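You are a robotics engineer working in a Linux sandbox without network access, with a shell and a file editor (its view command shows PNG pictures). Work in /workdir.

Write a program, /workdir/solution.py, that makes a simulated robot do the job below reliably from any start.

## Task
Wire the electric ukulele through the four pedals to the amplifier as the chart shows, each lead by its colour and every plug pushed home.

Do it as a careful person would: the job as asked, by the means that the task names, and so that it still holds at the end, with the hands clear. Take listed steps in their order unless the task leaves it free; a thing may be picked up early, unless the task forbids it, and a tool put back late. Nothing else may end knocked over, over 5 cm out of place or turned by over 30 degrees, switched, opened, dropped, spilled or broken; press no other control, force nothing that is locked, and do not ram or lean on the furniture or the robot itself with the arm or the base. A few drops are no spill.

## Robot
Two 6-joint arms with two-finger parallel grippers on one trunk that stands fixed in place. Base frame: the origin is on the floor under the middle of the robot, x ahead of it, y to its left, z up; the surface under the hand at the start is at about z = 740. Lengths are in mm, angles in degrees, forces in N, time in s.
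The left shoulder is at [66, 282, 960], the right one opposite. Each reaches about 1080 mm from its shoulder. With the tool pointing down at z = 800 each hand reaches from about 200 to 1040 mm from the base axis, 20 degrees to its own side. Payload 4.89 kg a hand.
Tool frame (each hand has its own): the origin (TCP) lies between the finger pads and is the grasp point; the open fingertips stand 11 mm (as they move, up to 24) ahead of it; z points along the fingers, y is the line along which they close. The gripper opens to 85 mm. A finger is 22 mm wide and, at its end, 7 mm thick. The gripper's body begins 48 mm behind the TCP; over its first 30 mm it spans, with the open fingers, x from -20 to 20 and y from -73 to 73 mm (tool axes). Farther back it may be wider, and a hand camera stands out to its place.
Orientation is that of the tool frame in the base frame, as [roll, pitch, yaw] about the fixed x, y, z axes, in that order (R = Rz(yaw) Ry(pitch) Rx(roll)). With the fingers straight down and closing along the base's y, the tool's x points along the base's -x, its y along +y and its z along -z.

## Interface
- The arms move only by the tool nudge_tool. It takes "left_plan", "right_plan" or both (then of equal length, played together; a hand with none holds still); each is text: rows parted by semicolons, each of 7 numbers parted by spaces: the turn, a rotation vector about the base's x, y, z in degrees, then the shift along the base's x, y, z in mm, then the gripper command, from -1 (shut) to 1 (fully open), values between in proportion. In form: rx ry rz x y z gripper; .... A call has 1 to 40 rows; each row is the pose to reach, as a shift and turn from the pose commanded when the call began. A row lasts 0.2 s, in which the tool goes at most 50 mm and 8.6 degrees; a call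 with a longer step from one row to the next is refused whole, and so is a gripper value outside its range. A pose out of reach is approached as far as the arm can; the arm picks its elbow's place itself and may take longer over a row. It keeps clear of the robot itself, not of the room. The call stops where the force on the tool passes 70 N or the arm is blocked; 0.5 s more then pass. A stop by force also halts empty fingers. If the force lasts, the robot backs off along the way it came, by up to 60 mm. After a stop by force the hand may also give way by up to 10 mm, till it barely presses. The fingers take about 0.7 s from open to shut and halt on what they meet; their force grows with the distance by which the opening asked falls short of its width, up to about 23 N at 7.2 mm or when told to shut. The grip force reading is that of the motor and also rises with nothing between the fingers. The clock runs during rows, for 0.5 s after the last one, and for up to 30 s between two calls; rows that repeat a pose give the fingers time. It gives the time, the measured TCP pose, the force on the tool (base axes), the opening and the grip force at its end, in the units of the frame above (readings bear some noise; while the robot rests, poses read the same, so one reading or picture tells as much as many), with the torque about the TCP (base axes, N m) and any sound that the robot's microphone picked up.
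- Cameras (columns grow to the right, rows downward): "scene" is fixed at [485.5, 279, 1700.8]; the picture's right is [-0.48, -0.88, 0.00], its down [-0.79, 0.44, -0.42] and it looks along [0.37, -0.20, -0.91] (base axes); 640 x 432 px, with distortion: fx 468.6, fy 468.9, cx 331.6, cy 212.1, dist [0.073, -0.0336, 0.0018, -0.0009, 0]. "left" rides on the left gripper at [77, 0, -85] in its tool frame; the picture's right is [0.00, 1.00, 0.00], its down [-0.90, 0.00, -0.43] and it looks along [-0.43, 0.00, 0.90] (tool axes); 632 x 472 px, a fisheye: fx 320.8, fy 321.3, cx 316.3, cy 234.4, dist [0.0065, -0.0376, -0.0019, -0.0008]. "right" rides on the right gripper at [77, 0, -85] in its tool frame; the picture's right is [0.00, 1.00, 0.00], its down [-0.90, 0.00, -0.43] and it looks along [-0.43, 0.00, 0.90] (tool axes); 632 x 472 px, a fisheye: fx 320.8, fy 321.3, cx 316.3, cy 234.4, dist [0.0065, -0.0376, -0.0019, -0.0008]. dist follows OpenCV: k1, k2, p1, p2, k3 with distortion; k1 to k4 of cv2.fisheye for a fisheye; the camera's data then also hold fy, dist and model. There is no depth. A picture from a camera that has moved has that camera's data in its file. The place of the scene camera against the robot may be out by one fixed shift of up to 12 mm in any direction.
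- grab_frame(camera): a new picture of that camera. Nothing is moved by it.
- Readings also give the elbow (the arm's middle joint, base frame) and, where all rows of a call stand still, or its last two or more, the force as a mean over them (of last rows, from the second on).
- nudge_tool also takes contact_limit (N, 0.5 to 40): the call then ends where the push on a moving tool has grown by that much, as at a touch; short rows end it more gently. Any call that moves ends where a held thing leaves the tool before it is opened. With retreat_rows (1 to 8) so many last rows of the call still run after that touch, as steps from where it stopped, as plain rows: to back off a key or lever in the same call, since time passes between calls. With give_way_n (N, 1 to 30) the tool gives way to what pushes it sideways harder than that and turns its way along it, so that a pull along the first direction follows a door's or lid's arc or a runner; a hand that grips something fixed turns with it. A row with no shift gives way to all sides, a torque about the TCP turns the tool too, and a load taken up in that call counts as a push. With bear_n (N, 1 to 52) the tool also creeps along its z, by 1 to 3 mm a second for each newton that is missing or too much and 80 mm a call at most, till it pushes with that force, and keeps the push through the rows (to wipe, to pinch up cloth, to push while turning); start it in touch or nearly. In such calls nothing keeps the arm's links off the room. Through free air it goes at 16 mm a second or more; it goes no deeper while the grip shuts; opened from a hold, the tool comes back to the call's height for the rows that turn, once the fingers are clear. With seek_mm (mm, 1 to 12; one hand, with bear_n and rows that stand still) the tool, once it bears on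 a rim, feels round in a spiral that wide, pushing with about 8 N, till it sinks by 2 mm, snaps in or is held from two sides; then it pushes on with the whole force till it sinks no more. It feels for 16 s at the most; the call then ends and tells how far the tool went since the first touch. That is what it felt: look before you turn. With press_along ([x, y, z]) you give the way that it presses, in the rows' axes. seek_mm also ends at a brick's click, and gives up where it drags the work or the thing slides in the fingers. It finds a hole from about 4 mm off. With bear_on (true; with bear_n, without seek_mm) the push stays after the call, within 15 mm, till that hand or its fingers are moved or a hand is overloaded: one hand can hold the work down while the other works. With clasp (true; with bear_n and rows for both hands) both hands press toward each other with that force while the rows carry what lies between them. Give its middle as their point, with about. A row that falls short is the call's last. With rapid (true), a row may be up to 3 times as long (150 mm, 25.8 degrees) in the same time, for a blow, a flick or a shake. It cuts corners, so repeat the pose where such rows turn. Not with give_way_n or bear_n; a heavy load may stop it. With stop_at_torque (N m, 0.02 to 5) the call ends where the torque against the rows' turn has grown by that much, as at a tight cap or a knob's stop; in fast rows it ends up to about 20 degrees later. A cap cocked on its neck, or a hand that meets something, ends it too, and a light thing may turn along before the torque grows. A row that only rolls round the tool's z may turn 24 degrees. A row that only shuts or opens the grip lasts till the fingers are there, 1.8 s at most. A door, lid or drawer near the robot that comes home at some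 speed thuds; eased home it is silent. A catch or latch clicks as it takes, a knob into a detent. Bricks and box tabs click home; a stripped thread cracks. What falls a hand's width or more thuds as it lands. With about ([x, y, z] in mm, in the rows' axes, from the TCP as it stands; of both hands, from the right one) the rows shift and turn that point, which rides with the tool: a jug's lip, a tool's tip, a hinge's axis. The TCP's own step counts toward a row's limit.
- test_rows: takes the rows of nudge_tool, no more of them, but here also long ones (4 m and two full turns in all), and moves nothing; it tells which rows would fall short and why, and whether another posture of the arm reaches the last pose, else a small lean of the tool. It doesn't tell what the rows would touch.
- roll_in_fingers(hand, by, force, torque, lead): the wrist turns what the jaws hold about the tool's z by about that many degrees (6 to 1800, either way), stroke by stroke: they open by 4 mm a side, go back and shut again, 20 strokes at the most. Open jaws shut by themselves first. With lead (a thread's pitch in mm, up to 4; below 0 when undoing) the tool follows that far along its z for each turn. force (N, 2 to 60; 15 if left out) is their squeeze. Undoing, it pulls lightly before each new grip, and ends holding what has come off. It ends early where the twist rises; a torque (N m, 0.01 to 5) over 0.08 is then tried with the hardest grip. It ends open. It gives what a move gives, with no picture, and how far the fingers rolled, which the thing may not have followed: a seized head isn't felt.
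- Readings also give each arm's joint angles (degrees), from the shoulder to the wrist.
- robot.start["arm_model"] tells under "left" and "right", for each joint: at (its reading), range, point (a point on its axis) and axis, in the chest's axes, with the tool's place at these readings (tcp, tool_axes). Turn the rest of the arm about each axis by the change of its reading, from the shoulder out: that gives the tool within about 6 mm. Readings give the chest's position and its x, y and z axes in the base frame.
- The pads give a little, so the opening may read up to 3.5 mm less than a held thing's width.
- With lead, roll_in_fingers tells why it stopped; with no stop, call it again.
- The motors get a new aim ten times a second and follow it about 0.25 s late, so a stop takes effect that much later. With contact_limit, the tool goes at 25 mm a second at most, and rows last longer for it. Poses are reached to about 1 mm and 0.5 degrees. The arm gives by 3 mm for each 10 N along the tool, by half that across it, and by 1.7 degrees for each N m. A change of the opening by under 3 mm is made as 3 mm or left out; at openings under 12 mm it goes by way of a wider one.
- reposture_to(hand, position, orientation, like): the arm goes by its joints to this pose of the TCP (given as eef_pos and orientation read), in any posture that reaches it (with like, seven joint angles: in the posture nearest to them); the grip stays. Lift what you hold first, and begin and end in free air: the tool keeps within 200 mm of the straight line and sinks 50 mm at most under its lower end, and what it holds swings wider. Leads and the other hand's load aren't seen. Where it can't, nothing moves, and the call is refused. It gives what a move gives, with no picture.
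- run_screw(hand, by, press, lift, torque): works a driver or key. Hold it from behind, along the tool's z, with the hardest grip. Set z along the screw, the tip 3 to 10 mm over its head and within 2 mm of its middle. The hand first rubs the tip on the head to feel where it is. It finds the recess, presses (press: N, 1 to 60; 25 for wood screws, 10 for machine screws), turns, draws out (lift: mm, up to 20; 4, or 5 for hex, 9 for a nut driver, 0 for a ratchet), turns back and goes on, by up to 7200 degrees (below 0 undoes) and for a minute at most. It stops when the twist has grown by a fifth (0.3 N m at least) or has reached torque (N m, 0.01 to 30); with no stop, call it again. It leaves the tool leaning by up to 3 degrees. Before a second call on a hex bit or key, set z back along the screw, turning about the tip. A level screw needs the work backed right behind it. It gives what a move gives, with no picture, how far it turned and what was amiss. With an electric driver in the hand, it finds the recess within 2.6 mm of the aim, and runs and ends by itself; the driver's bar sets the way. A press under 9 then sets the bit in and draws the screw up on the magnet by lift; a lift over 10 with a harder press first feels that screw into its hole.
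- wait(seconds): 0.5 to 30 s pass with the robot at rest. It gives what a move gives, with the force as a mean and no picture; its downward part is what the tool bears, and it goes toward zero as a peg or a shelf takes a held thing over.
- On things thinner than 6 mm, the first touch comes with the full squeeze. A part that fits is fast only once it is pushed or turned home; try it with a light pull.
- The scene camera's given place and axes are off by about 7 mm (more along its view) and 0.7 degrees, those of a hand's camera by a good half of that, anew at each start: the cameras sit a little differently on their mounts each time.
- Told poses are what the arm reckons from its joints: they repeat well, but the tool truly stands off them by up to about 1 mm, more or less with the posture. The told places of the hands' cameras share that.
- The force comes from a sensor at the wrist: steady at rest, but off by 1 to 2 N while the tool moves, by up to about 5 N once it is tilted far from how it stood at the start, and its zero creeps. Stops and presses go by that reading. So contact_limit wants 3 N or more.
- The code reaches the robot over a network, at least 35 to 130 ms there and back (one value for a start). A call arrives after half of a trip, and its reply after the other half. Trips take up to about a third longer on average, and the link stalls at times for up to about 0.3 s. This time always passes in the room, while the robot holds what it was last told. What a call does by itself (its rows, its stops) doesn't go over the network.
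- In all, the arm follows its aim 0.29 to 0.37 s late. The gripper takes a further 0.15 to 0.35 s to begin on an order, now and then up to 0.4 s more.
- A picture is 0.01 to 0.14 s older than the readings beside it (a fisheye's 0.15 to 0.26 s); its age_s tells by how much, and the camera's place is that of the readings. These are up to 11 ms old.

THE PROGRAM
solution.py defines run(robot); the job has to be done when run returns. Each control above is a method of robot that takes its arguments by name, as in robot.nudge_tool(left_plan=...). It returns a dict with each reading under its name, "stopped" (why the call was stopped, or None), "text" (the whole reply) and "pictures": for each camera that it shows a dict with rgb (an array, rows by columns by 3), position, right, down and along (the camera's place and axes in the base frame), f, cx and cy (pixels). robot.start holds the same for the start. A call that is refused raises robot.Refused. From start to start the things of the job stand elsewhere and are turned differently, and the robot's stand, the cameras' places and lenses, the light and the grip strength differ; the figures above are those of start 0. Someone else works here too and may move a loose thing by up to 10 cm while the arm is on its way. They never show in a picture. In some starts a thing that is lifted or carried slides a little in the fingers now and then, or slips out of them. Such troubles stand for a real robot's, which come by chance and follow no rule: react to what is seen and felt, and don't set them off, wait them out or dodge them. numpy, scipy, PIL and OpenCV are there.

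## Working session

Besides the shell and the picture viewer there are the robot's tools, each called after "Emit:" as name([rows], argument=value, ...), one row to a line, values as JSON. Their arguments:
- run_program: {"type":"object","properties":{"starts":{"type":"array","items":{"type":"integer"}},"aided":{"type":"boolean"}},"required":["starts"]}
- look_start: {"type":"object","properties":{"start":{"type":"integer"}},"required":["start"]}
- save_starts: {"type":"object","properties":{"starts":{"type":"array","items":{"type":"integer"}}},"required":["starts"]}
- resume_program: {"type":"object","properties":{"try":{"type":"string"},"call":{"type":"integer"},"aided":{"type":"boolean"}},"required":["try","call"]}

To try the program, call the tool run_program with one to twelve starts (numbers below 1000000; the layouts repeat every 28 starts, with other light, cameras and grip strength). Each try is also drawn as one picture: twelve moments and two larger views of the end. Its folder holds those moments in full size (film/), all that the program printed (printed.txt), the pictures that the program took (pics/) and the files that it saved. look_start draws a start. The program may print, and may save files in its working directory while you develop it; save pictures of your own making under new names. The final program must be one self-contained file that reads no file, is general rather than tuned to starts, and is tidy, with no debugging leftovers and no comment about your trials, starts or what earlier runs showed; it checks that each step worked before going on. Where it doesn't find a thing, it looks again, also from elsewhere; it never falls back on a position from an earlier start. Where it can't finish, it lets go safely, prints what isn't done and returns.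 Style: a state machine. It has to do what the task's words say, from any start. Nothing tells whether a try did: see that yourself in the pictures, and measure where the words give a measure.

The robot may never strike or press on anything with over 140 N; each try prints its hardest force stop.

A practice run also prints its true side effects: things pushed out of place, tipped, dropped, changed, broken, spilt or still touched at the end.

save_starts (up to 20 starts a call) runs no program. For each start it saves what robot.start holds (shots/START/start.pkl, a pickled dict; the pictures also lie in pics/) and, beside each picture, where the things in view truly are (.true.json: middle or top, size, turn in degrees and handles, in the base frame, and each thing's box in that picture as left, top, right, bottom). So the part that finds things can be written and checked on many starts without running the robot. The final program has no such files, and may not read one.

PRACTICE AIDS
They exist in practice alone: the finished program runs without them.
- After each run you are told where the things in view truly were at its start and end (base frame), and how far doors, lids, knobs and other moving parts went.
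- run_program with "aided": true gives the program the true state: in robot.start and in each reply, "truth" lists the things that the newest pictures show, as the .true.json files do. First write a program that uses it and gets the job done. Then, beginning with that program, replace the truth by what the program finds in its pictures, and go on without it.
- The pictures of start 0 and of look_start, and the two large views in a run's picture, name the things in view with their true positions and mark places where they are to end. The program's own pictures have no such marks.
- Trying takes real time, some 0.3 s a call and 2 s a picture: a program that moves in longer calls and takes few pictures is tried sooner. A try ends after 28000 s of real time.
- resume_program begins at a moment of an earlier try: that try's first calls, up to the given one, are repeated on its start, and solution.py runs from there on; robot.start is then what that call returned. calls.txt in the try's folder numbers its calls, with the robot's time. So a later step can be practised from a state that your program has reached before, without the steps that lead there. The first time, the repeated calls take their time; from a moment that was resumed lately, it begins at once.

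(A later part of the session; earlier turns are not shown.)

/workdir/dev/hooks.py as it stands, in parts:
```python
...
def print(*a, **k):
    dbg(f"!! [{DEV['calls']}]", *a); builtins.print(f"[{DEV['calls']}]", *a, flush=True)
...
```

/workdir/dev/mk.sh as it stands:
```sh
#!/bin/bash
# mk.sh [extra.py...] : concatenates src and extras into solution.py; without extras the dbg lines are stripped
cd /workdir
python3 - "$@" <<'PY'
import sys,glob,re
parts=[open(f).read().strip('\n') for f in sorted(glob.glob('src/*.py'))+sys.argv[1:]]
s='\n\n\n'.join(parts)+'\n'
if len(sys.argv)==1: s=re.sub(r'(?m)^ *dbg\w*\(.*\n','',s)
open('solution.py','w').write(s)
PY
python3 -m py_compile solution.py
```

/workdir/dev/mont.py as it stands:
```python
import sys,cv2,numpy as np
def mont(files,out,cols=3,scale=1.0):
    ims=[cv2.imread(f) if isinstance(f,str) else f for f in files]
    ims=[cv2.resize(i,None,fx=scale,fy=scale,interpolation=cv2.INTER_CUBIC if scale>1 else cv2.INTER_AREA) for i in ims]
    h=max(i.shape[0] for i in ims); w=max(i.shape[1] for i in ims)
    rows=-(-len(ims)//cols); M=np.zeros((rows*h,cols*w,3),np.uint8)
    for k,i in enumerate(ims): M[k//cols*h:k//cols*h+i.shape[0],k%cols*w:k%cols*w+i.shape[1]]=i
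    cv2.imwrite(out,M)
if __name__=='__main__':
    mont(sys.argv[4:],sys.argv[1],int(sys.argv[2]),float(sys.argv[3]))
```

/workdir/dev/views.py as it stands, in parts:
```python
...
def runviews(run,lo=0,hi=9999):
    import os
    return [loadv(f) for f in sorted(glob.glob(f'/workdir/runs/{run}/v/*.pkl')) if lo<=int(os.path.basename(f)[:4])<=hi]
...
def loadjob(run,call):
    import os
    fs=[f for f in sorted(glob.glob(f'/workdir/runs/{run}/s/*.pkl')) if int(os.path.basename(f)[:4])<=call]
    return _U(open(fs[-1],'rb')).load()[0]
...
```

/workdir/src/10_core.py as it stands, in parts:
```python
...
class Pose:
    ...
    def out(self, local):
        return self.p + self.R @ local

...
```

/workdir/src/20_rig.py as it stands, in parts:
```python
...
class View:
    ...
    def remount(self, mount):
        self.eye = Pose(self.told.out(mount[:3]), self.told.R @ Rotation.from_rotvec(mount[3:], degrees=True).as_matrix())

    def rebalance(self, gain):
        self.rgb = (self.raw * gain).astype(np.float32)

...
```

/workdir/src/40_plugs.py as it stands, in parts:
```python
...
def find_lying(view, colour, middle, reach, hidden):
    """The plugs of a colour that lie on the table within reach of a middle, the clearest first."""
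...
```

```bash
cd /workdir; cat dev/hooks.py dev/stub.py /tmp/inject.py; cat dev/views.py; cat dev/fake.py; cat dev/sv.py; cat dev/py
```

```text
import pickle, time, os, traceback, builtins
DEV = dict(calls=0, views=[], state='', t0=time.time())
def dbg(*a):
    with open('log.txt', 'a') as f: builtins.print(*a, file=f)
def dbg_fit(*a): pass
def print(*a, **k):
    dbg(f"!! [{DEV['calls']}]", *a); builtins.print(f"[{DEV['calls']}]", *a, flush=True)
class Counted:
    def __init__(s, r): s._r = r; s.start = r.start; s.Refused = r.Refused
    def __getattr__(s, n):
        f = getattr(s._r, n)
        def g(**k):
            DEV['calls'] += 1
            r = f(**k); DEV['last'] = r
            if r.get('time') is not None: DEV['time'] = r['time']
            if (r.get('stopped') or r.get('heard')) and 'seek_mm' not in k: dbg(f"   [{DEV['calls']}] {r.get('heard','')} {r.get('stopped')}"[:200])
            return r
        return g
_look = Rig.look
def look(self, hand):
    v = _look(self, hand); v.truth = DEV['last'].get('truth')
    d = {k: x for k, x in vars(v).items() if k != 'rgb'}; d.update({k: (d[k].p, d[k].R) for k in ('tool', 'told', 'eye')})
    job = DEV['job']
    d.update(state=DEV['state'], call=DEV['calls'], gain=self.gain[hand], colour=job.lead and job.lead.colour,
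             held={h: p and (p.centre, p.axis) for h, p in job.held.items()}, other=(lambda P: (P.p, P.R))(self.measured(OTHER[hand])))
    os.makedirs('v', exist_ok=True); pickle.dump(d, open(f"v/{DEV['calls']:04d}.pkl", 'wb'))
    return v
Rig.look = look
class _P(pickle.Pickler):
    def persistent_id(s, o):
        if isinstance(o, Counted): return 'robot'
        if isinstance(o, type) and o.__name__ in globals() and globals()[o.__name__] is o: return o.__name__
def _save(job, name):
    rd = job.rig.reading; job.rig.reading = {k: v for k, v in rd.items() if k != 'pictures'}
    fl, job.failed = job.failed, None
    os.makedirs('s', exist_ok=True)
    try: _P(open(f"s/{DEV['calls']:04d}_{name}.pkl", 'wb')).dump((job, name, DEV['calls']))
    except Exception as e: dbg('nosave', e)
    job.rig.reading = rd; job.failed = fl
def _wrap(name):
    f = getattr(Job, name)
    def g(self):
        DEV['state'] = name; DEV['job'] = self
        dbg(f"[{DEV['calls']}] t={DEV.get('time',0):.0f} real={time.time()-DEV['t0']:.0f} {name} {self.lead.colour if self.lead else ''}")
        _save(self, name)
        if 'AT' in globals():
            nxt = AT(self, name)
            if nxt is not None: return nxt or None
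        return f(self)
    g.__name__ = name
    setattr(Job, name, g)
for _n in 'survey find pick_up take dangle insert unplug put_off inspect reseat finish'.split(): _wrap(_n)
def run(robot):
    r = Counted(robot)
    if 'RESUME' in globals():
        class U(pickle.Unpickler):
            def persistent_load(s, i): return r if i == 'robot' else globals()[i]
        job, name, DEV['calls'] = U(open(RESUME, 'rb')).load()
        job.rig.reading = robot.start; DEV['job'] = job
        if 'PATCH' in globals(): PATCH(job)
        first = getattr(job, name); job.survey = lambda: (job.__dict__.pop('survey'), first)[1]
    else: job = Job(r)
    DEV['job'] = job
    try: job.run()
    except Exception: print(traceback.format_exc())
    print('END time', DEV.get('time'), 'real', round(time.time() - DEV['t0']))
_find_hanging, _find_lying = find_hanging, find_lying
def true_plugs(view, colour):
    return [t for t in view.truth or [] if t['name'] == colour + ' plug']
def find_hanging(views, colour, near):
    ts = [t for t in true_plugs(views[-1], colour) if t['centre'][2] < 1200]
    try: p = _find_hanging(views, colour, near)
    except Setback:
        dbg('   hanging MISSED', len(views), ts and (ts[0]['centre'], ts[0]['tilt'])); raise
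    if ts: dbg('   true hanging', (ts[0]['centre'], ts[0]['tilt']), 'err', np.round(p.centre + 10 * p.axis - ts[0]['centre'], 1))
    return p
def find_lying(view, colour, middle, reach, hidden):
    ps = _find_lying(view, colour, middle, reach, hidden)
    ts = [np.array(t['centre']) for t in true_plugs(view, colour)]
    if reach != 60: dbg('   lying err', [round(float(min([norm(p.centre + 10 * p.axis - t) for t in ts] or [-1])), 1) for p in ps], 'true', [t.tolist() for t in ts])
    return ps
SEEN = {}
def AT(job, name):
    if not job.lead: return
    c = job.lead.colour; k = (c, name); SEEN[k] = n = SEEN.get(k, 0) + 1; rig = job.rig
    def slip(h):
        dbg('INJECT slip', c, h, name, rig.aim[h].p.round()); rig.grip(h, 24); rig.wait(1); rig.grip(h, 0)
    if name == 'insert' and n == 2 and c in ('red', 'blue'):
        slip([h for h in HANDS if job.held[h]][0]); return job.decide
    if name == 'take' and n == 1 and c in ('yellow', 'white'):
        h = [h for h in HANDS if job.held[h]][0]; job.raise_lead(h); slip(h); return job.decide
    if name == 'insert' and n == 1 and c == 'green':
        slip(max(HANDS, key=lambda h: rig.aim[h].p[2])); return job.decide
import pickle,glob,numpy as np,cv2
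src=''.join(open(f).read()+'\n\n' for f in sorted(glob.glob('/workdir/src/*.py')))
exec(compile(src,'sol','exec'),globals())
FITS=[]
def dbg(*a): pass
def dbg_fit(*a): FITS.append(a)
def mkview(d):
    v=View.__new__(View); v.__dict__.update(d)
    for k in('tool','told','eye'): setattr(v,k,Pose(*d[k]))
    v.rebalance(np.ones(3)); return v
def loadviews(f):
    D=pickle.load(open(f,'rb')); return [mkview(d) for d in D['views']],D['truth']
def bgr(a): return np.ascontiguousarray(np.clip(a,0,255).astype(np.uint8)[:,:,::-1])
from mont import mont
def top(v,x0,x1,y0,y1,z,k,img=None):
    xs=np.arange(x1,x0,-1/k); ys=np.arange(y1,y0,-1/k)
    P=np.stack(np.broadcast_arrays(xs[:,None],ys[None,:],z),-1)
    return v.sample(v.rgb if img is None else img,P)
SETS=[f'../runs/009_start{s}/views.pkl' for s in (28,34,39,43)]+[f'../runs/011_start{s}/views.pkl' for s in (10,12,13,26)]
def balanced(f):
    V,T=loadviews(f); g={}
    for h,i in (('left',2),('right',12)):
        t=top(V[i],770,950,-300 if h=='right' else -100,300 if h=='left' else 100,740,0.5,V[i].raw).reshape(-1,3)
        g[h]=100/np.median(t,axis=0)
    for v in V: v.rebalance(g[v.hand])
    return V,T
class FakeRig: pass
def calibrated(f,verbose=False,use=None):
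    V,T=balanced(f); pts={}
    for c in PEDALS:
        a,b=find_pedal([V[2],V[12]],c); pts[c,0]=a; pts[c,1]=b
    S=[]
    for i,v in enumerate(V):
        if use and i not in use: continue
        for k,p in pts.items():
            d=v.eye.p-p; 
            if norm(d)>380 or unit(d)[2]<0.55: continue
            m=[x for x in socket_marks(v,p,10) if face_tint(v,x[0],k[0])>0.3]
            if m: S.append((v,k,v.project(m[0][0])))
    rig=FakeRig(); P,res=adjust_cameras(rig,S,pts),0
    for v in V: v.remount(rig.mount[v.hand])
    if verbose:
        e=np.array([v.project(P[k])-px for v,k,px in S])
        print(f,len(S),'res',round(res,2),'rms',np.sqrt((e**2).mean()).round(2),'max',np.abs(e).max().round(1)); print('  ',{h:m.round(2).tolist() for h,m in rig.mount.items()}); print('  ',np.array(list(P.values())).round(1).tolist())
    return V,T,P,rig
def cal(f):
    V,T=balanced(f); m,P=pickle.load(open('/tmp/cal.pkl','rb'))[f]
    for v in V: v.remount(m[v.hand])
    return V,T,P
def tri(obs):
    A=np.zeros((3,3));b=np.zeros(3)
    for c,uv in obs:
        d=c.ray(uv); Q=np.eye(3)-np.outer(d,d); A+=Q;b+=Q@c.eye.p
    p=np.linalg.solve(A,b); return p,[np.round(c.project(p)-uv,1).tolist() for c,uv in obs]
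def loadv(f):
    d=pickle.load(open(f,'rb')); v=mkview(d); v.rebalance(d['gain']); return v
def runviews(run,lo=0,hi=9999):
    import os
    return [loadv(f) for f in sorted(glob.glob(f'/workdir/runs/{run}/v/*.pkl')) if lo<=int(os.path.basename(f)[:4])<=hi]
def show(V,out='/tmp/a.png',cols=3,scale=1.0,crop=None):
    ims=[]
    for v in V:
        im=bgr(v.rgb*1.15)
        if crop: im=np.ascontiguousarray(im[crop[1]:crop[3],crop[0]:crop[2]])
        cv2.putText(im,f'{v.call} {v.hand[0]} {v.state}',(4,16),0,0.55,(0,255,255),1); ims.append(im)
    mont(ims,out,cols,scale)
class _U(pickle.Unpickler):
    def persistent_load(s,i): return None if i=='robot' else globals()[i]
def loadjob(run,call):
    import os
    fs=[f for f in sorted(glob.glob(f'/workdir/runs/{run}/s/*.pkl')) if int(os.path.basename(f)[:4])<=call]
    return _U(open(fs[-1],'rb')).load()[0]
def lying_truth(T,c):
    out=[]
    for t in T:
        if t['name']==c+' plug' and t['centre'][2]<756:
            a=heading(t['yaw']-90); a=a if a[0]<0 else -a; out.append(Plug(np.array(t['centre'])-10*a,a))
    return out
def draw(v,plugs,im=None,k=1):
    im=bgr(v.rgb*1.15) if im is None else im
    for p in plugs:
        a,b,c=[tuple((v.project(x)*k*16).astype(int)) for x in (p.centre-14*p.axis,p.centre+14*p.axis,p.tip)]
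        cv2.line(im,a,b,(255,0,255),1,cv2.LINE_AA,4); cv2.line(im,b,c,(0,255,255),1,cv2.LINE_AA,4)
    return im
import views,sys,random,time,collections; from views import *
start=pickle.load(open('../shots/0/start.pkl','rb'))
class Refused(Exception): pass
class Fake:
    Refused=Refused
    def __init__(s,rig,p):
        s.start=start; s.pose=dict(rig.aim); s.open={h:85. for h in HANDS}; s.p=p; s.calls=0; s.job=None; s.far=0
    def read(s,**k):
        s.calls+=1
        d=dict(stopped=None); d.update(k)
        for h in HANDS:
            d[h+'_eef_pos']=s.pose[h].p; d[h+'_orientation']=Rotation.from_matrix(s.pose[h].R).as_euler('xyz',degrees=True); d[h+'_opening']=s.open[h]; d[h+'_contact_force']=[0,0,0]
        return d
    def wait(s,seconds): return s.read()
    def nudge_tool(s,**k):
        j=s.job; extra={}
        for h in HANDS:
            if h+'_plan' in k:
                T=np.array([[float(x) for x in r.split()] for r in k[h+'_plan'].split(';')]); assert len(T)<=40
                Rs=Rotation.from_rotvec(np.vstack([[0,0,0],T[:,:3]]),degrees=True).as_matrix(); P=np.vstack([[0,0,0],T[:,3:6]])
                assert norm(np.diff(P,axis=0)).max()<=50 and turn_between(Rs[1:],Rs[:-1]).max()<=8.6,(norm(np.diff(P,axis=0)).max(),turn_between(Rs[1:],Rs[:-1]).max())
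                way=Pose(s.pose[h].p+P,Rs@s.pose[h].R)
                if j.rig.arms[h].joints(way)[1].min()<-3: STAT['unreach '+ST[0]]+=1; i=j.rig.arms[h].joints(way)[1].argmin(); print('unreach',h,bool(j.held[h]),way.p[0].round(),way.p[i].round(),way.p[-1].round(),j.rig.arms[h].joints(way[i])[0].round(),j.held[h] and j.held[h].centre.round())
                g=j.plan.clearance(h,way,pads=False,cables=False,beside=s.pose[OTHER[h]]).min()
                if -900<g<0 and len([x for x in k if 'plan' in x])==1: STAT['touch '+ST[0]]+=1; print('touch',ST[0],round(g))
                s.pose[h]=way[-1]; a=(T[-1,6]+1)*42.5
                if a>1: s.open[h]=a
                elif s.open[h]>20: s.open[h]=0 if random.random()<s.p else (j.pinch.width if ST[0]=='pick_up' else 14)
                elif random.random()<s.p/5 and norm(P[-1])>20: s.open[h]=random.choice([0,0,5]); extra['stopped']='left the tool'
                if 'seek_mm' in k:
                    r=random.random(); extra['stopped']='seek'
                    s.pose[h]=s.pose[h].shifted(-Z*(5 if r<s.p else 18 if r<2*s.p else 35))
                    if r>=2*s.p: extra['heard']='snap'
                if k.get('contact_limit')==32: s.pose[h]=s.pose[h].shifted(6*Z); extra['heard']='snap' if random.random()>.3 else None
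        ends=[j.held[h].out_of(s.pose[h]).centre if j.held[h] and s.open[h]>2 else j.lead.sockets[h].plug().centre if j.lead.sockets[h].filled else None for h in HANDS]
        if all(e is not None for e in ends) and not j.lead.wired: FAR[ST[0]]=max(FAR[ST[0]],round(norm(ends[0]-ends[1])))
        return s.read(**extra)
    def grab_frame(s,camera):
        pic=dict(start['pictures'][camera]); t=s.pose[camera]; pic['position']=t.out([77,0,-85])
        for n,v in (('right',[0,1,0]),('down',[-.9,0,-.43]),('along',[-.43,0,.9])): pic[n]=t.R@v
        return dict(pictures={camera:pic})
STAT=collections.Counter(); FAR=collections.Counter(); ST=['']
P=float(sys.argv[1]); LY={}
def fl(view,colour,middle,reach,hidden):
    if random.random()<P or reach==60: return []
    if colour not in LY or reach>100 and random.random()<.2:
        a=heading(random.gauss(180,25)); LY[colour]=Plug(np.array([random.uniform(810,950),random.uniform(-250,250),747]),a)
    return [LY[colour]]
def fh(V,c,around):
    if random.random()<P: raise Setback('hang unseen')
    return Plug(around+np.random.normal(size=3)*[15,15,8],unit(-Z+np.random.normal(size=3)*.04))
views.find_lying=fl; views.find_hanging=fh; views.find_held=lambda v,c,h:h; views.socket_marks=lambda *a:[]; views.stand_out=lambda *a: random.choice([5,np.inf]) if random.random()<P/3 else 0; views.stirred=lambda a,b:False
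PlugFit.__init__=lambda s,*a,**k:None; PlugFit.refine=lambda s,p,*a:p
for n in 'find pick_up take dangle insert unplug put_off inspect reseat finish'.split():
    def w(f,n):
        def g(self): ST[0]=n; STAT[n]+=1; return f(self)
        g.__name__=n; return g
    setattr(Job,n,w(getattr(Job,n),n))
def pr(*a): STAT[' '.join(map(str,a))[:70].replace('left','*').replace('right','*').replace('red','C').replace('yellow','C').replace('green','C').replace('blue','C').replace('white','C')]+=1
views.print=pr
for seed in range(int(sys.argv[2])):
    random.seed(seed); np.random.seed(seed); LY.clear()
    run=['015_start0','015_start3','015_start10','015_start13','015_start26','015_start43'][seed%6]
    fs=sorted(glob.glob(f'../runs/{run}/s/*choose.pkl')); old=views._U(open(fs[0],'rb')).load()[0]
    r=Fake(old.rig,P); j=Job(r); r.job=j; j.rig.aim=dict(old.rig.aim); j.rig.reading=r.read(); j.plan.solid=old.plan.solid; j.station=old.station
    j.leads=[Lead(l.colour,l.sockets) for l in old.leads]; j.survey=lambda: j.choose
    def loose(d):
        def f(v,near):
            if random.random()<P: raise Setback('loose unseen')
            return near,j.plan.solid[d]
        return f
    for d in LOOSE: LOOSE[d]=loose(d)
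    t=time.time(); j.run(); print(run,r.calls,j.setbacks,round(time.time()-t))
for k,v in sorted(STAT.items()): print(v,k)
print(FAR)
import sys
from views import *
a=sys.argv
V=runviews(a[1],int(a[2]),int(a[3])); print([v.call for v in V])
show(V,cols=int(a[4]) if len(a)>4 else 4,scale=float(a[5]) if len(a)>5 else 0.75,crop=tuple(map(int,a[6].split(','))) if len(a)>6 else None)
#!/bin/bash
cd /workdir/dev; PYTHONPATH=$PYTHONPATH:/workdir/dev exec python3 "$@"
```

```bash
cd /workdir; dev/mk.sh; grep -c dbg solution.py; wc -l solution.py; cp -r src /tmp/src_before_hook
```

```text
0
1526 solution.py
```

Emit:
run_program(starts=[58,62,79,83])

```text
start 58: the program ran to its end; ended at 864 s after 408 calls; force stops 0; side effects: none; picture: runs/019_start58/film.png
truly, at the start (base frame, mm): red lead middle [960.0, -104.0, 743.0]; red plug middle [851.0, -60.0, 747.0], turned -100.0 degrees; red plug middle [842.0, -109.0, 747.0], turned -100.0 degrees; yellow lead middle [915.0, 164.0, 743.0]; yellow plug middle [830.0, 244.0, 747.0], turned -121.0 degrees; yellow plug middle [804.0, 201.0, 747.0], turned -121.0 degrees; green lead middle [926.0, -227.0, 743.0]; green plug middle [824.0, -168.0, 747.0], turned -108.0 degrees; green plug middle [809.0, -215.0, 747.0], turned -108.0 degrees; blue lead middle [971.0, 63.0, 744.0]; blue plug middle [866.0, 123.0, 747.0], turned -113.0 degrees; blue plug middle [860.0, 82.0, 747.0], turned -110.0 degrees; white lead middle [927.0, 14.0, 745.0]; white plug middle [812.0, 35.0, 747.0], turned -90.0 degrees; white plug middle [812.0, -15.0, 747.0], turned -89.0 degrees; practice amplifier middle [685.0, -359.0, 795.0], turned -104.0 degrees
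truly, at the end (base frame, mm): red lead middle [732.0, 291.0, 900.0]; red plug middle [772.0, 330.0, 782.0], turned -42.0 degrees; red plug middle [713.0, 233.0, 796.0], turned 140.0 degrees; yellow lead middle [678.0, 72.0, 833.0]; yellow plug middle [713.0, 177.0, 796.0], turned 76.0 degrees; yellow plug middle [713.0, -27.0, 796.0], turned -136.0 degrees; green lead middle [672.0, 14.0, 837.0]; green plug middle [713.0, 103.0, 796.0], turned -8.0 degrees; green plug middle [713.0, -83.0, 796.0], turned 157.0 degrees; blue lead middle [687.0, -58.0, 885.0]; blue plug middle [713.0, 47.0, 796.0], turned 53.0 degrees; blue plug middle [713.0, -157.0, 796.0], turned -122.0 degrees; white lead middle [772.0, -265.0, 890.0]; white plug middle [713.0, -213.0, 796.0], turned 162.0 degrees; white plug middle [725.0, -334.0, 844.0], turned -31.0 degrees; practice amplifier middle [685.0, -359.0, 795.0], turned -104.0 degrees
All leads are wired.

start 62: the program ran to its end; ended at 881 s after 432 calls; force stops 0; side effects: none; picture: runs/019_start62/film.png
truly, at the start (base frame, mm): red lead middle [949.0, -163.0, 745.0]; red plug middle [832.0, -174.0, 747.0], turned -75.0 degrees; red plug middle [845.0, -220.0, 747.0], turned -69.0 degrees; yellow lead middle [927.0, 127.0, 743.0]; yellow plug middle [810.0, 136.0, 747.0], turned -82.0 degrees; yellow plug middle [816.0, 87.0, 747.0], turned -82.0 degrees; green lead middle [913.0, -298.0, 743.0]; green plug middle [799.0, -268.0, 747.0], turned -93.0 degrees; green plug middle [796.0, -318.0, 747.0], turned -93.0 degrees; blue lead middle [920.0, 2.0, 743.0]; blue plug middle [809.0, 43.0, 747.0], turned -98.0 degrees; blue plug middle [803.0, -7.0, 747.0], turned -98.0 degrees; white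 lead middle [909.0, -158.0, 743.0]; white plug middle [826.0, -75.0, 747.0], turned -118.0 degrees; white plug middle [798.0, -117.0, 747.0], turned -124.0 degrees; practice amplifier middle [743.0, -440.0, 795.0], turned -70.0 degrees
truly, at the end (base frame, mm): red lead middle [666.0, 185.0, 893.0]; red plug middle [676.0, 236.0, 782.0], turned -43.0 degrees; red plug middle [713.0, 133.0, 796.0], turned 137.0 degrees; yellow lead middle [747.0, -18.0, 841.0]; yellow plug middle [713.0, -127.0, 796.0], turned -120.0 degrees; yellow plug middle [713.0, 77.0, 796.0], turned 68.0 degrees; green lead middle [754.0, -92.0, 875.0]; green plug middle [713.0, -183.0, 796.0], turned 142.0 degrees; green plug middle [713.0, 3.0, 796.0], turned -2.0 degrees; blue lead middle [684.0, -160.0, 879.0]; blue plug middle [713.0, -53.0, 796.0], turned 78.0 degrees; blue plug middle [713.0, -257.0, 796.0], turned -143.0 degrees; white lead middle [714.0, -334.0, 923.0]; white plug middle [713.0, -313.0, 796.0], turned -12.0 degrees; white plug middle [762.0, -397.0, 844.0], turned 147.0 degrees; practice amplifier middle [743.0, -440.0, 795.0], turned -70.0 degrees
All leads are wired.

start 79: the program ran to its end; ended at 848 s after 406 calls; force stops 0; side effects: none; picture: runs/019_start79/film.png
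truly, at the start (base frame, mm): red lead middle [942.0, -138.0, 746.0]; red plug middle [828.0, -129.0, 747.0], turned 80.0 degrees; red plug middle [840.0, -178.0, 748.0], turned 119.0 degrees; yellow lead middle [941.0, 194.0, 743.0]; yellow plug middle [824.0, 205.0, 747.0], turned -83.0 degrees; yellow plug middle [830.0, 155.0, 747.0], turned -83.0 degrees; green lead middle [910.0, -231.0, 743.0]; green plug middle [797.0, -264.0, 747.0], turned -62.0 degrees; green plug middle [820.0, -308.0, 747.0], turned -62.0 degrees; blue lead middle [975.0, 52.0, 743.0]; blue plug middle [883.0, 75.0, 747.0], turned -112.0 degrees; blue plug middle [865.0, 28.0, 747.0], turned -112.0 degrees; white lead middle [928.0, -41.0, 743.0]; white plug middle [813.0, -15.0, 747.0], turned -90.0 degrees; white plug middle [812.0, -65.0, 747.0], turned -91.0 degrees; practice amplifier middle [668.0, -402.0, 795.0], turned -77.0 degrees
truly, at the end (base frame, mm): red lead middle [788.0, 206.0, 848.0]; red plug middle [761.0, 286.0, 782.0], turned 146.0 degrees; red plug middle [713.0, 183.0, 796.0], turned -39.0 degrees; yellow lead middle [739.0, 34.0, 879.0]; yellow plug middle [713.0, -77.0, 796.0], turned -121.0 degrees; yellow plug middle [713.0, 127.0, 796.0], turned 69.0 degrees; green lead middle [675.0, -35.0, 830.0]; green plug middle [713.0, 53.0, 796.0], turned 1.0 degrees; green plug middle [713.0, -133.0, 796.0], turned 146.0 degrees; blue lead middle [689.0, -106.0, 873.0]; blue plug middle [713.0, -3.0, 796.0], turned 62.0 degrees; blue plug middle [713.0, -207.0, 796.0], turned -126.0 degrees; white lead middle [680.0, -283.0, 919.0]; white plug middle [713.0, -263.0, 796.0], turned -23.0 degrees; white plug middle [692.0, -361.0, 844.0], turned 150.0 degrees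; practice amplifier middle [668.0, -402.0, 795.0], turned -77.0 degrees
All leads are wired.

start 83: the program ran to its end; ended at 890 s after 422 calls; force stops 0; side effects: none; picture: runs/019_start83/film.png
truly, at the start (base frame, mm): red lead middle [981.0, -109.0, 743.0]; red plug middle [867.0, -70.0, 747.0], turned -102.0 degrees; red plug middle [867.0, -115.0, 747.0], turned -100.0 degrees; yellow lead middle [992.0, 255.0, 743.0]; yellow plug middle [882.0, 215.0, 747.0], turned -58.0 degrees; yellow plug middle [908.0, 173.0, 747.0], turned -58.0 degrees; green lead middle [962.0, -184.0, 743.0]; green plug middle [845.0, -171.0, 747.0], turned -86.0 degrees; green plug middle [848.0, -209.0, 747.0], turned -89.0 degrees; blue lead middle [923.0, 143.0, 743.0]; blue plug middle [804.0, 154.0, 747.0], turned -79.0 degrees; blue plug middle [814.0, 104.0, 747.0], turned -79.0 degrees; white lead middle [930.0, -2.0, 743.0]; white plug middle [817.0, 29.0, 747.0], turned -93.0 degrees; white plug middle [814.0, -21.0, 747.0], turned -93.0 degrees; electric ukulele middle [940.0, 364.0, 763.0], turned 177.0 degrees
truly, at the end (base frame, mm): red lead middle [704.0, 287.0, 899.0]; red plug middle [722.0, 325.0, 782.0], turned -124.0 degrees; red plug middle [713.0, 233.0, 796.0], turned 152.0 degrees; yellow lead middle [677.0, 72.0, 832.0]; yellow plug middle [713.0, 177.0, 796.0], turned 63.0 degrees; yellow plug middle [713.0, -27.0, 796.0], turned -128.0 degrees; green lead middle [673.0, 16.0, 838.0]; green plug middle [713.0, 103.0, 796.0], turned -8.0 degrees; green plug middle [713.0, -83.0, 796.0], turned 155.0 degrees; blue lead middle [686.0, -57.0, 883.0]; blue plug middle [713.0, 47.0, 796.0], turned 60.0 degrees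; blue plug middle [713.0, -157.0, 796.0], turned -128.0 degrees; white lead middle [672.0, -261.0, 908.0]; white plug middle [713.0, -213.0, 796.0], turned 75.0 degrees; white plug middle [718.0, -319.0, 844.0], turned -133.0 degrees; practice amplifier middle [687.0, -354.0, 795.0], turned -87.0 degrees
All leads are wired.
```

View /workdir/runs/019_start62/film.png

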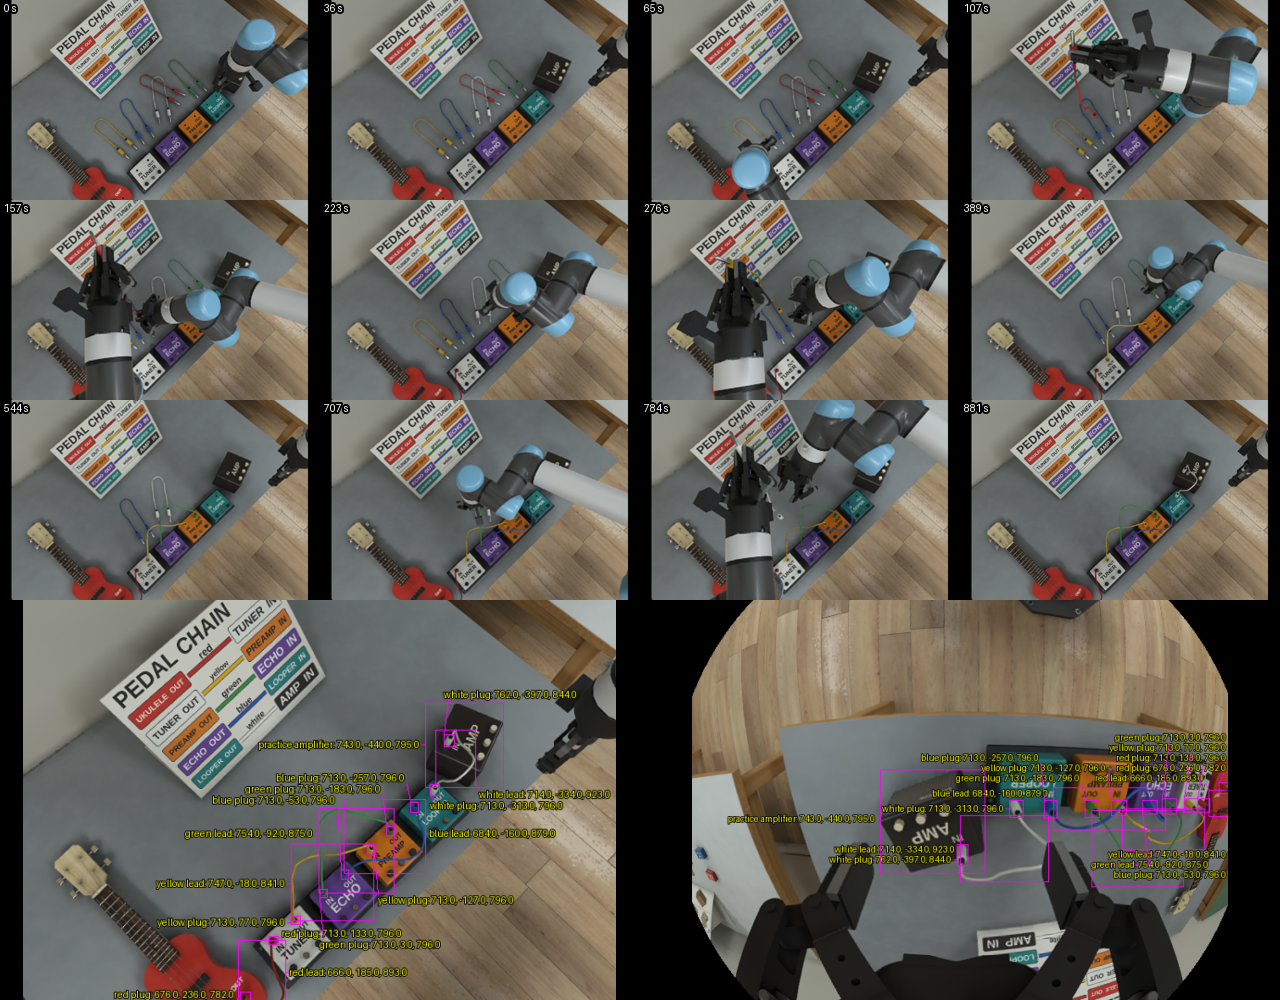

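```bash
cd /workdir; cp solution.py /workdir/dev/good_019.py; ls runs/019_start62
```

```text
calls.txt
film
film.png
pics
printed.txt
solution.py
```

```bash
cd /workdir; cat > /tmp/t1.py <<'E'
from views import *
import time
for run in sorted(glob.glob('/workdir/runs/01[78]_*')):
    run=run.split('/')[-1]
    V=runviews(run,0,12); V=[v for v in V if abs(v.tool.p[0]-760)<3 and v.tool.R[2,2]<-.99]
    job=loadjob(run,75)
    t=time.time(); out={}
    for v in V:
        v.remount(job.rig.mount[v.hand]); v.rebalance(job.rig.gain[v.hand])
        for l in job.leads:
            out.setdefault(l.colour,[]).extend(int(p.centre[1]) for p in find_lying(v,l.colour,np.r_[job.station[0]+20,v.eye.p[1]],330,job.plan.hidden))
    print(run,len(V),round(time.time()-t),out,{l.colour:[int(s.point[1]) for s in l.sockets.values()] for l in job.leads})
E
dev/py /tmp/t1.py; grep -h -A1 -E "^marks" runs/017*/log.txt | grep -v "^--" | cut -c1-110 | paste - - | awk '{print}' | cut -c1-150 | head -70
```

```text
017_start0 2 4 {'red': [-9, 37, 37, -9], 'yellow': [212, 163, 164], 'green': [-100, -54, -54, -101], 'blue': [234, 191, 191], 'white': [84, 134, 134, 85]} {'red': [442, 332], 'yellow': [276, 72], 'green': [202, 16], 'blue': [146, -57], 'white': [-113, -216]}
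017_start10 2 5 {'red': [-109, -61, -62, -110], 'yellow': [190, 237], 'green': [-167, -216, -169], 'blue': [79, 128, 129, 80], 'white': [-9, 39, 39, -9]} {'red': [343, 233], 'yellow': [178, -27], 'green': [103, -84], 'blue': [46, -158], 'white': [-214, -315]}
017_start26 2 4 {'red': [-107, -58, -109, -60], 'yellow': [179, 228, 179], 'green': [-159, -211, -162], 'blue': [73, 123, 122, 72], 'white': [27, -21, -22, 27]} {'red': [349, 233], 'yellow': [177, -26], 'green': [103, -82], 'blue': [47, -156], 'white': [-212, -331]}
017_start34 2 4 {'red': [-168, -214, -170], 'yellow': [88, 137, 137, 88], 'green': [-316, -267], 'blue': [-7, 41, -8, 40], 'white': [-121, -78, -122, -80]} {'red': [236, 132], 'yellow': [76, -127], 'green': [2, -183], 'blue': [-53, -257], 'white': [-312, -396]}
017_start39 2 5 {'red': [-171, -122, -173, -123], 'yellow': [164, 213, 163], 'green': [-270, -220], 'blue': [52, 99, 98, 51], 'white': [-99, -57]} {'red': [295, 182], 'yellow': [126, -77], 'green': [52, -134], 'blue': [-3, -207], 'white': [-264, -368]}
017_start43 2 4 {'red': [-68, -24, -25, -70], 'yellow': [279, 236], 'green': [-169, -117, -120, -172], 'blue': [170, 111, 108, 169], 'white': [72, 99, 99, 72]} {'red': [402, 283], 'yellow': [227, 22], 'green': [153, -33], 'blue': [97, -108], 'white': [-164, -262]}
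018_start1 2 4 {'red': [-20, 29, 28, -19], 'yellow': [330, 283], 'green': [-127, -77, -77, -127], 'blue': [231, 182, 181], 'white': [85, 135, 136, 86]} {'red': [436, 333], 'yellow': [276, 71], 'green': [202, 15], 'blue': [145, -58], 'white': [-114, -197]}
018_start19 2 5 {'red': [-205, -157, -208, -159], 'yellow': [134, 84, 133, 84], 'green': [-304, -258], 'blue': [-26, 23, 22, -27], 'white': [-64, -113, -65, -114]} {'red': [231, 132], 'yellow': [76, -127], 'green': [2, -183], 'blue': [-53, -257], 'white': [-313, -432]}
018_start2 2 5 {'red': [-109, -61, -61, -110], 'yellow': [195, 238, 196], 'green': [-169, -218, -170], 'blue': [118, 77, 77, 119], 'white': [35, -14, 35, -14]} {'red': [329, 232], 'yellow': [176, -26], 'green': [102, -82], 'blue': [46, -156], 'white': [-211, -333]}
018_start23 2 4 {'red': [-172, -130, -173, -131], 'yellow': [207, 157, 206, 157], 'green': [-304, -259], 'blue': [24, 70, 24, 71], 'white': [-15, -65, -15, -65]} {'red': [287, 185], 'yellow': [128, -77], 'green': [54, -133], 'blue': [-2, -208], 'white': [-264, -361]}
018_start27 2 5 {'red': [-116, -71, -73, -117], 'yellow': [177, 220, 173], 'green': [-168, -209, -170], 'blue': [105, 154, 105, 153], 'white': [27, -21, 26, -23]} {'red': [325, 231], 'yellow': [175, -27], 'green': [101, -83], 'blue': [46, -156], 'white': [-211, -318]}
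018_start8 2 5 {'red': [-200, -151, -201, -153], 'yellow': [99, 145, 147, 99], 'green': [-324, -275], 'blue': [41, -8, 40, -9], 'white': [-53, -103]} {'red': [228, 132], 'yellow': [76, -127], 'green': [2, -183], 'blue': [-53, -257], 'white': [-313, -426]}
marks [(array([ 0.6, -0.4, -0. ]), np.float64(0.96))]	PUSHED red right -150 0 depth 31.1 snap [-2.4  0.3  3.3] [[-0.3, -0.5, -18.4]]
marks [(array([ 0.4, -0.3,  0. ]), np.float64(0.98))]	PUSHED red left 150 0 depth 30.7 snap [-0.4 -1.   1.7] [[0.2, 0.1, -19.1]]
marks [(array([-1. , -0.2, -0. ]), np.float64(0.97))]	PUSHED yellow left 190 0 depth 30.8 snap [ 0.6 -1.2  1. ] [[0.1, 0.0, -18.7]]
marks [(array([ 0.5, -0.1, -0. ]), np.float64(0.97))]	PUSHED yellow right -150 0 depth 30.7 snap [-1.6  2.   2.1] [[-0.8, -0.4, -28.5]]
marks [(array([-0.3, -0.2,  0. ]), np.float64(0.72))]	PUSHED green left 200 0 depth 30.4 snap [ 0.6 -1.3  0.9] [[-0.2, 0.1, -18.4]]
marks [(array([-0.2, -0.2, -0. ]), np.float64(0.98))]	PUSHED green right -150 0 depth 30.8 snap [-2.1  0.8  2.2] [[-0.2, -0.2, -18.4]]
marks [(array([-0.2,  0.2,  0. ]), np.float64(0.95))]	PUSHED blue left 180 0 depth 30.4 snap [ 1.  -0.8  2. ] [[-0.4, -0.4, -18.5]]
marks [(array([-0.4, -0.5,  0. ]), np.float64(0.92))]	PUSHED blue right -150 0 depth 30.7 snap [-1.7  1.6  2.7] [[-1.0, -0.1, -18.8]]
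marks [(array([-1.6, -0.6,  0. ]), np.float64(0.83))]	PUSHED white left 190 0 depth 31.9 snap [ 1.  -0.7  0.2] [[1.4, 0.5, -21.2]]
marks [(array([-0.2, -0.1,  0. ]), np.float64(0.85))]	PUSHED white right -150 0 depth 31.1 snap [-2.7  0.9  1.7] [[-0.8, -0.2, -18.4]]
marks [(array([ 0.9, -1.7,  0. ]), np.float64(0.98))]	PUSHED red right -150 0 depth 30.8 snap [-1.7  0.4  2.1] [[-0.5, -0.4, -18.3]]
marks [(array([ 0.5, -0.2,  0. ]), np.float64(0.97))]	PUSHED red left 150 0 depth 29.9 snap [-0.8 -0.4  4.7] [[-0.1, 0.5, -28.3]]
marks [(array([ 0.4, -1. ,  0. ]), np.float64(0.99))]	PUSHED yellow left 190 0 depth 29.4 snap [ 0.6 -2.3  1.3] [[-0.9, -0.7, -29.0]]
marks [(array([ 0.7,  0.2, -0. ]), np.float64(0.98))]	PUSHED yellow right -150 0 depth 29.7 snap [-0.8 -0.5  1.3] [[-0.7, -0.2, -18.4]]
marks [(array([ 0.2,  0. , -0. ]), np.float64(0.94))]	PUSHED green left 200 0 depth 27.2 snap [-0.2 -2.7  0.7] [[-4.4, -1.6, -30.5]]
marks [(array([0.2, 0.6, 0. ]), np.float64(0.98))]	PUSHED green right -150 0 depth 29.8 snap [-0.9  0.3  1.4] [[-0.8, -0.1, -18.5]]
marks [(array([-0.2,  0.2, -0. ]), np.float64(0.96))]	PUSHED blue left 180 0 depth 29.6 snap [-0.6 -2.9  1.6] [[-0.9, 0.7, -28.5]]
marks [(array([-0.5,  0.5,  0. ]), np.float64(0.96))]	PUSHED blue right -150 0 depth 30.5 snap [-0.6  0.1  1. ] [[-0.2, -0.1, -18.2]]
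marks [(array([-1.4,  1.5, -0. ]), np.float64(0.91))]	PUSHED white left 190 0 depth 30.2 snap [-1.1 -2.7  1. ] [[-0.7, 0.6, -28.8]]
marks [(array([ 0.1, -0.1,  0. ]), np.float64(0.87))]	PUSHED white right -150 0 depth 29.8 snap [-3.   2.3  3.7] [[0.0, -0.2, -28.3]]
marks [(array([0.7, 1.2, 0. ]), np.float64(0.98))]	PUSHED red right -150 0 depth 29.8 snap [ 5.5 -0.5  0.9] [[-1.0, -1.3, -28.7]]
marks [(array([ 0.3, -0.3,  0. ]), np.float64(0.98))]	PUSHED red left 150 0 depth 29.9 snap [-3.   0.1  3.3] [[-0.5, 0.2, -18.7]]
marks [(array([-0.3,  0.1,  0. ]), np.float64(0.98))]	PUSHED yellow left 190 0 depth 30.0 snap [-3.2  0.9  3.8] [[-0.1, -0.3, -18.3]]
marks [(array([0.9, 0.4, 0. ]), np.float64(0.99))]	PUSHED yellow right -150 0 depth 30.3 snap [ 7.1 -0.5  2.2] [[-0.5, -0.7, -18.4]]
marks [(array([0.5, 0.4, 0. ]), np.float64(0.92))]	PUSHED green left 200 0 depth 29.7 snap [-2.7  1.8  4.1] [[-2.0, -1.1, -29.5]]
marks [(array([0.8, 0.3, 0. ]), np.float64(0.98))]	PUSHED green right -150 0 depth 29.9 snap [ 5.1 -2.2  2.5] [[-0.9, -0.6, -19.3]]
marks [(array([ 0.3, -0. ,  0. ]), np.float64(0.96))]	PUSHED blue left 180 0 depth 30.3 snap [-3.1  0.7  3.7] [[-0.1, 0.1, -18.2]]
marks [(array([1. , 0.4, 0. ]), np.float64(0.96))]	PUSHED blue right -150 0 depth 30.2 snap [ 5.8 -0.3  1.1] [[-0.7, -0.7, -19.4]]
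marks [(array([ 1.2, -0.1,  0. ]), np.float64(0.9))]	PUSHED white left 190 0 depth 29.4 snap [-3.4  1.   3.7] [[-3.1, -1.0, -29.9]]
marks [(array([-0.2,  0.2, -0. ]), np.float64(0.87))]	PUSHED white right -150 0 depth 31.3 snap [ 6.8 -1.1  2.6] [[-0.3, -0.1, -19.5]]
marks [(array([ 1.9,  0.8, -0. ]), np.float64(0.98))]	PUSHED red right -150 0 depth 31.0 snap [2.4 0.  0.2] [[-0.7, -0.2, -18.4]]
marks [(array([ 1.1, -0.7, -0. ]), np.float64(0.98))]	PUSHED red left 150 0 depth 29.7 snap [-0.1  0.5  1.7] [[-0.3, 1.4, -28.5]]
marks [(array([ 1. , -0.3, -0. ]), np.float64(0.97))]	PUSHED yellow left 180 0 depth 29.2 snap [-1.1  0.1  2.3] [[-0.8, 0.0, -18.7]]
marks [(array([ 0.7, -0. ,  0. ]), np.float64(0.99))]	PUSHED yellow right -150 0 depth 31.3 snap [2.5 0.2 0.6] [[-0.2, 0.0, -20.0]]
marks [(array([ 0.5, -0.1,  0. ]), np.float64(0.94))]	PUSHED green left 200 0 depth 30.0 snap [-0.5  1.3  2.4] [[-1.9, -0.3, -29.4]]
marks [(array([-0.1, -0.3,  0. ]), np.float64(0.99))]	PUSHED green right -150 0 depth 31.2 snap [ 3.  -0.3 -0.2] [[-0.7, -0.5, -19.1]]
marks [(array([-3.4, -0.2,  0. ]), np.float64(0.89))]	PUSHED white left 150 0 depth 30.9 snap [-0.2  0.9  1.6] [[-0.2, 0.1, -19.2]]
marks [(array([-1.4, -0.4,  0. ]), np.float64(0.87))]	PUSHED white right -150 0 depth 21.4 None [ 1.9 -0.2 -1.7] [[-0.5, -0.3, -8.2]]
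marks [(array([-0.1, -0.1,  0. ]), np.float64(0.93))]	PUSHED blue left 180 0 depth 30.7 snap [-1.4  1.1  1.3] [[-0.1, 0.3, -18.4]]
marks [(array([-0.8, -0.2, -0. ]), np.float64(0.93))]	PUSHED blue right -190 0 depth 31.1 snap [ 2.7  0.  -0.3] [[-0.4, 0.2, -18.1]]
marks [(array([ 0.7, -0.4,  0. ]), np.float64(0.97))]	PUSHED red right -150 0 depth 30.2 snap [-1.7  0.8  0.6] [[-1.2, -0.2, -29.1]]
marks [(array([ 0.3, -0.2,  0. ]), np.float64(0.97))]	PUSHED red left 150 0 depth 30.1 snap [-0.4  2.8  3.9] [[-0.3, 0.4, -18.5]]
marks [(array([-0.1, -0.3, -0. ]), np.float64(0.98))]	PUSHED yellow left 190 0 depth 30.1 snap [-1.2  3.2  2.8] [[-0.2, -0.1, -18.5]]
marks [(array([0.6, 0.1, 0. ]), np.float64(0.98))]	PUSHED yellow right -150 0 depth 30.8 snap [-0.2  1.1  0.3] [[-1.8, -0.2, -29.0]]
marks [(array([-0.1, -0.1, -0. ]), np.float64(0.94))]	PUSHED green left 200 0 depth 29.9 snap [-1.5  1.9  3.2] [[-0.5, 0.0, -18.8]]
marks [(array([ 0.3,  0.2, -0. ]), np.float64(0.98))]	PUSHED green right -150 0 depth 31.2 snap [-0.3  1.7  0.8] [[-1.2, 0.2, -28.5]]
marks [(array([-0.3,  0.2,  0. ]), np.float64(0.94))]	PUSHED blue left 180 0 depth 30.1 snap [-1.1  2.2  3.7] [[-0.5, 0.2, -18.7]]
marks [(array([ 0. , -0.2, -0. ]), np.float64(0.95))]	PUSHED blue right -150 0 depth 31.9 snap [-0.1  1.6  0.4] [[0.4, 0.4, -20.1]]
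marks [(array([-0.1,  0.8,  0. ]), np.float64(0.95))]	PUSHED white left 190 0 depth 29.7 snap [-0.3  1.2  3.1] [[-0.3, 0.3, -18.8]]
marks [(array([-0.9, -0.7,  0. ]), np.float64(0.81))]	PUSHED white right -150 0 depth 31.9 snap [-1.1  1.9  1.8] [[0.0, 0.0, -18.8]]
marks [(array([-0.2, -0.4,  0. ]), np.float64(0.97))]	PUSHED red right -150 0 depth 29.9 snap [-4.2  0.3  0.8] [[-0.5, -0.1, -18.6]]
marks [(array([ 0.3, -0.8,  0. ]), np.float64(0.97))]	PUSHED red left 150 0 depth 29.8 snap [-0.1 -0.4  3. ] [[-0.7, 0.5, -18.6]]
marks [(array([-0.3, -0.2,  0. ]), np.float64(0.98))]	PUSHED yellow left 190 0 depth 30.2 snap [ 1.5 -0.5  2.2] [[-0.8, -0.8, -18.5]]
marks [(array([0.8, 0.6, 0. ]), np.float64(0.98))]	PUSHED yellow right -150 0 depth 29.8 snap [-4.1  0.7  0. ] [[-1.4, -1.0, -29.3]]
marks [(array([0.1, 0.2, 0. ]), np.float64(0.92))]	PUSHED green left 200 0 depth 30.2 snap [ 0.3 -1.5  1.1] [[-1.8, -0.6, -19.4]]
marks [(array([-0.2,  0.3,  0. ]), np.float64(0.98))]	PUSHED green right -150 0 depth 30.4 snap [-3.5  0.3  2.3] [[-0.2, 0.2, -18.3]]
marks [(array([ 0.5,  0.4, -0. ]), np.float64(0.96))]	PUSHED blue left 180 0 depth 29.4 snap [ 1.1 -0.9  1. ] [[-0.8, -0.1, -18.5]]
marks [(array([0. , 0.3, 0. ]), np.float64(0.94))]	PUSHED blue right -150 0 depth 30.4 snap [-2.9  0.2  0.2] [[0.0, -0.3, -28.6]]
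marks [(array([-0.4,  1.4,  0. ]), np.float64(0.91))]	PUSHED white left 180 0 depth 31.8 snap [ 2.1 -0.6  0.6] [[0.2, -0.3, -19.3]]
marks [(array([0.6, 0.2, 0. ]), np.float64(0.86))]	PUSHED white right -150 0 depth 30.6 snap [-3.4 -0.2  1.3] [[-0.7, -0.3, -18.4]]
```

```bash
cd /workdir; grep -n -E "^\[4[6-9][0-9]\]|\[48[0-9]\]|\[49[0-9]\]" runs/018_start2/log.txt | cut -c1-220 | head -30; sed -n 478,492p runs/018_start2/calls.txt | cut -c1-200; ls runs/018_start2/s | sed -n 30,50p
```

```text
157:[462] t=1009 real=1316 pick_up white
162:[470] t=1028 real=1338 find white
167:[476] t=1040 real=1353 pick_up white
171:[485] t=1063 real=1386 take white
172:   [486] thud stopped in row 11 (right hand): the held thing left the tool; the commanded pose is now the measured one
173:!! [486] take: stopped in row 11 (right hand): the held thing left the tool; the commanded pose is now the measured one
174:[486] t=1066 real=1395 take white
175:   [487]  stopped in row 4 (right hand): the force on the tool passed its limit at 75 N (the readings are from after the stop); the commanded pose is now the measured one
176:!! [487] take: stopped in row 4 (right hand): the force on the tool passed its limit at 75 N (the readings are from after the stop); the commanded pose is now the measured one
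177:[487] t=1068 real=1398 take white
178:   [488]  stopped in row 4 (right hand): the force on the tool passed its limit at 79 N (the readings are from after the stop); the commanded pose is now the measured one
179:!! [488] take: stopped in row 4 (right hand): the force on the tool passed its limit at 79 N (the readings are from after the stop); the commanded pose is now the measured one
180:[488] t=1069 real=1400 put_off white
181:   [489]  stopped in row 11 (right hand): the force on the tool passed its limit at 73 N (the readings are from after the stop); the commanded pose is now the measured one
182:!! [489] put_off: stopped in row 11 (right hand): the force on the tool passed its limit at 73 N (the readings are from after the stop); the commanded pose is now the measured one
183:[489] t=1073 real=1406 take white
184:   [490]  stopped in row 8 (right hand): the force on the tool passed its limit at 78 N (the readings are from after the stop); the commanded pose is now the measured one
185:!! [490] take: stopped in row 8 (right hand): the force on the tool passed its limit at 78 N (the readings are from after the stop); the commanded pose is now the measured one
186:[490] t=1075 real=1410 take white
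187:   [491]  stopped in row 5 (right hand): the force on the tool passed its limit at 80 N (the readings are from after the stop); the commanded pose is now the measured one
188:!! [491] take: stopped in row 5 (right hand): the force on the tool passed its limit at 80 N (the readings are from after the stop); the commanded pose is now the measured one
189:[491] t=1076 real=1412 take white
190:   [492]  stopped in row 5 (right hand): the force on the tool passed its limit at 82 N (the readings are from after the stop); the commanded pose is now the measured one
191:!! [492] take: stopped in row 5 (right hand): the force on the tool passed its limit at 82 N (the readings are from after the stop); the commanded pose is now the measured one
192:[492] t=1078 real=1415 put_off white
193:   [493]  stopped in row 10 (right hand): the force on the tool passed its limit at 74 N (the readings are from after the stop); the commanded pose is now the measured one
194:!! [493] put_off: stopped in row 10 (right hand): the force on the tool passed its limit at 74 N (the readings are from after the stop); the commanded pose is now the measured one
195:[493] t=1080 real=1420 take white
196:   [494]  stopped in row 7 (right hand): the force on the tool passed its limit at 76 N (the readings are from after the stop); the commanded pose is now the measured one
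197:!! [494] take: stopped in row 7 (right hand): the force on the tool passed its limit at 76 N (the readings are from after the stop); the commanded pose is now the measured one
478 1046.9 s nudge_tool
479 1050.9 s nudge_tool
480 1050.9 s grab_frame
481 1053.0 s nudge_tool
482 1054.9 s nudge_tool
483 1056.8 s nudge_tool
484 1058.9 s nudge_tool
485 1062.8 s nudge_tool
486 1066.2 s nudge_tool
487 1067.6 s nudge_tool
488 1068.9 s nudge_tool
489 1072.7 s nudge_tool
490 1074.8 s nudge_tool
491 1076.3 s nudge_tool
492 1077.7 s nudge_tool
0317_insert.pkl
0328_insert.pkl
0338_find.pkl
0345_pick_up.pkl
0352_take.pkl
0369_dangle.pkl
0373_take.pkl
0386_insert.pkl
0397_insert.pkl
0402_unplug.pkl
0409_take.pkl
0433_insert.pkl
0444_insert.pkl
0455_find.pkl
0462_pick_up.pkl
0470_find.pkl
0476_pick_up.pkl
0485_take.pkl
0486_take.pkl
0487_take.pkl
0488_put_off.pkl
```

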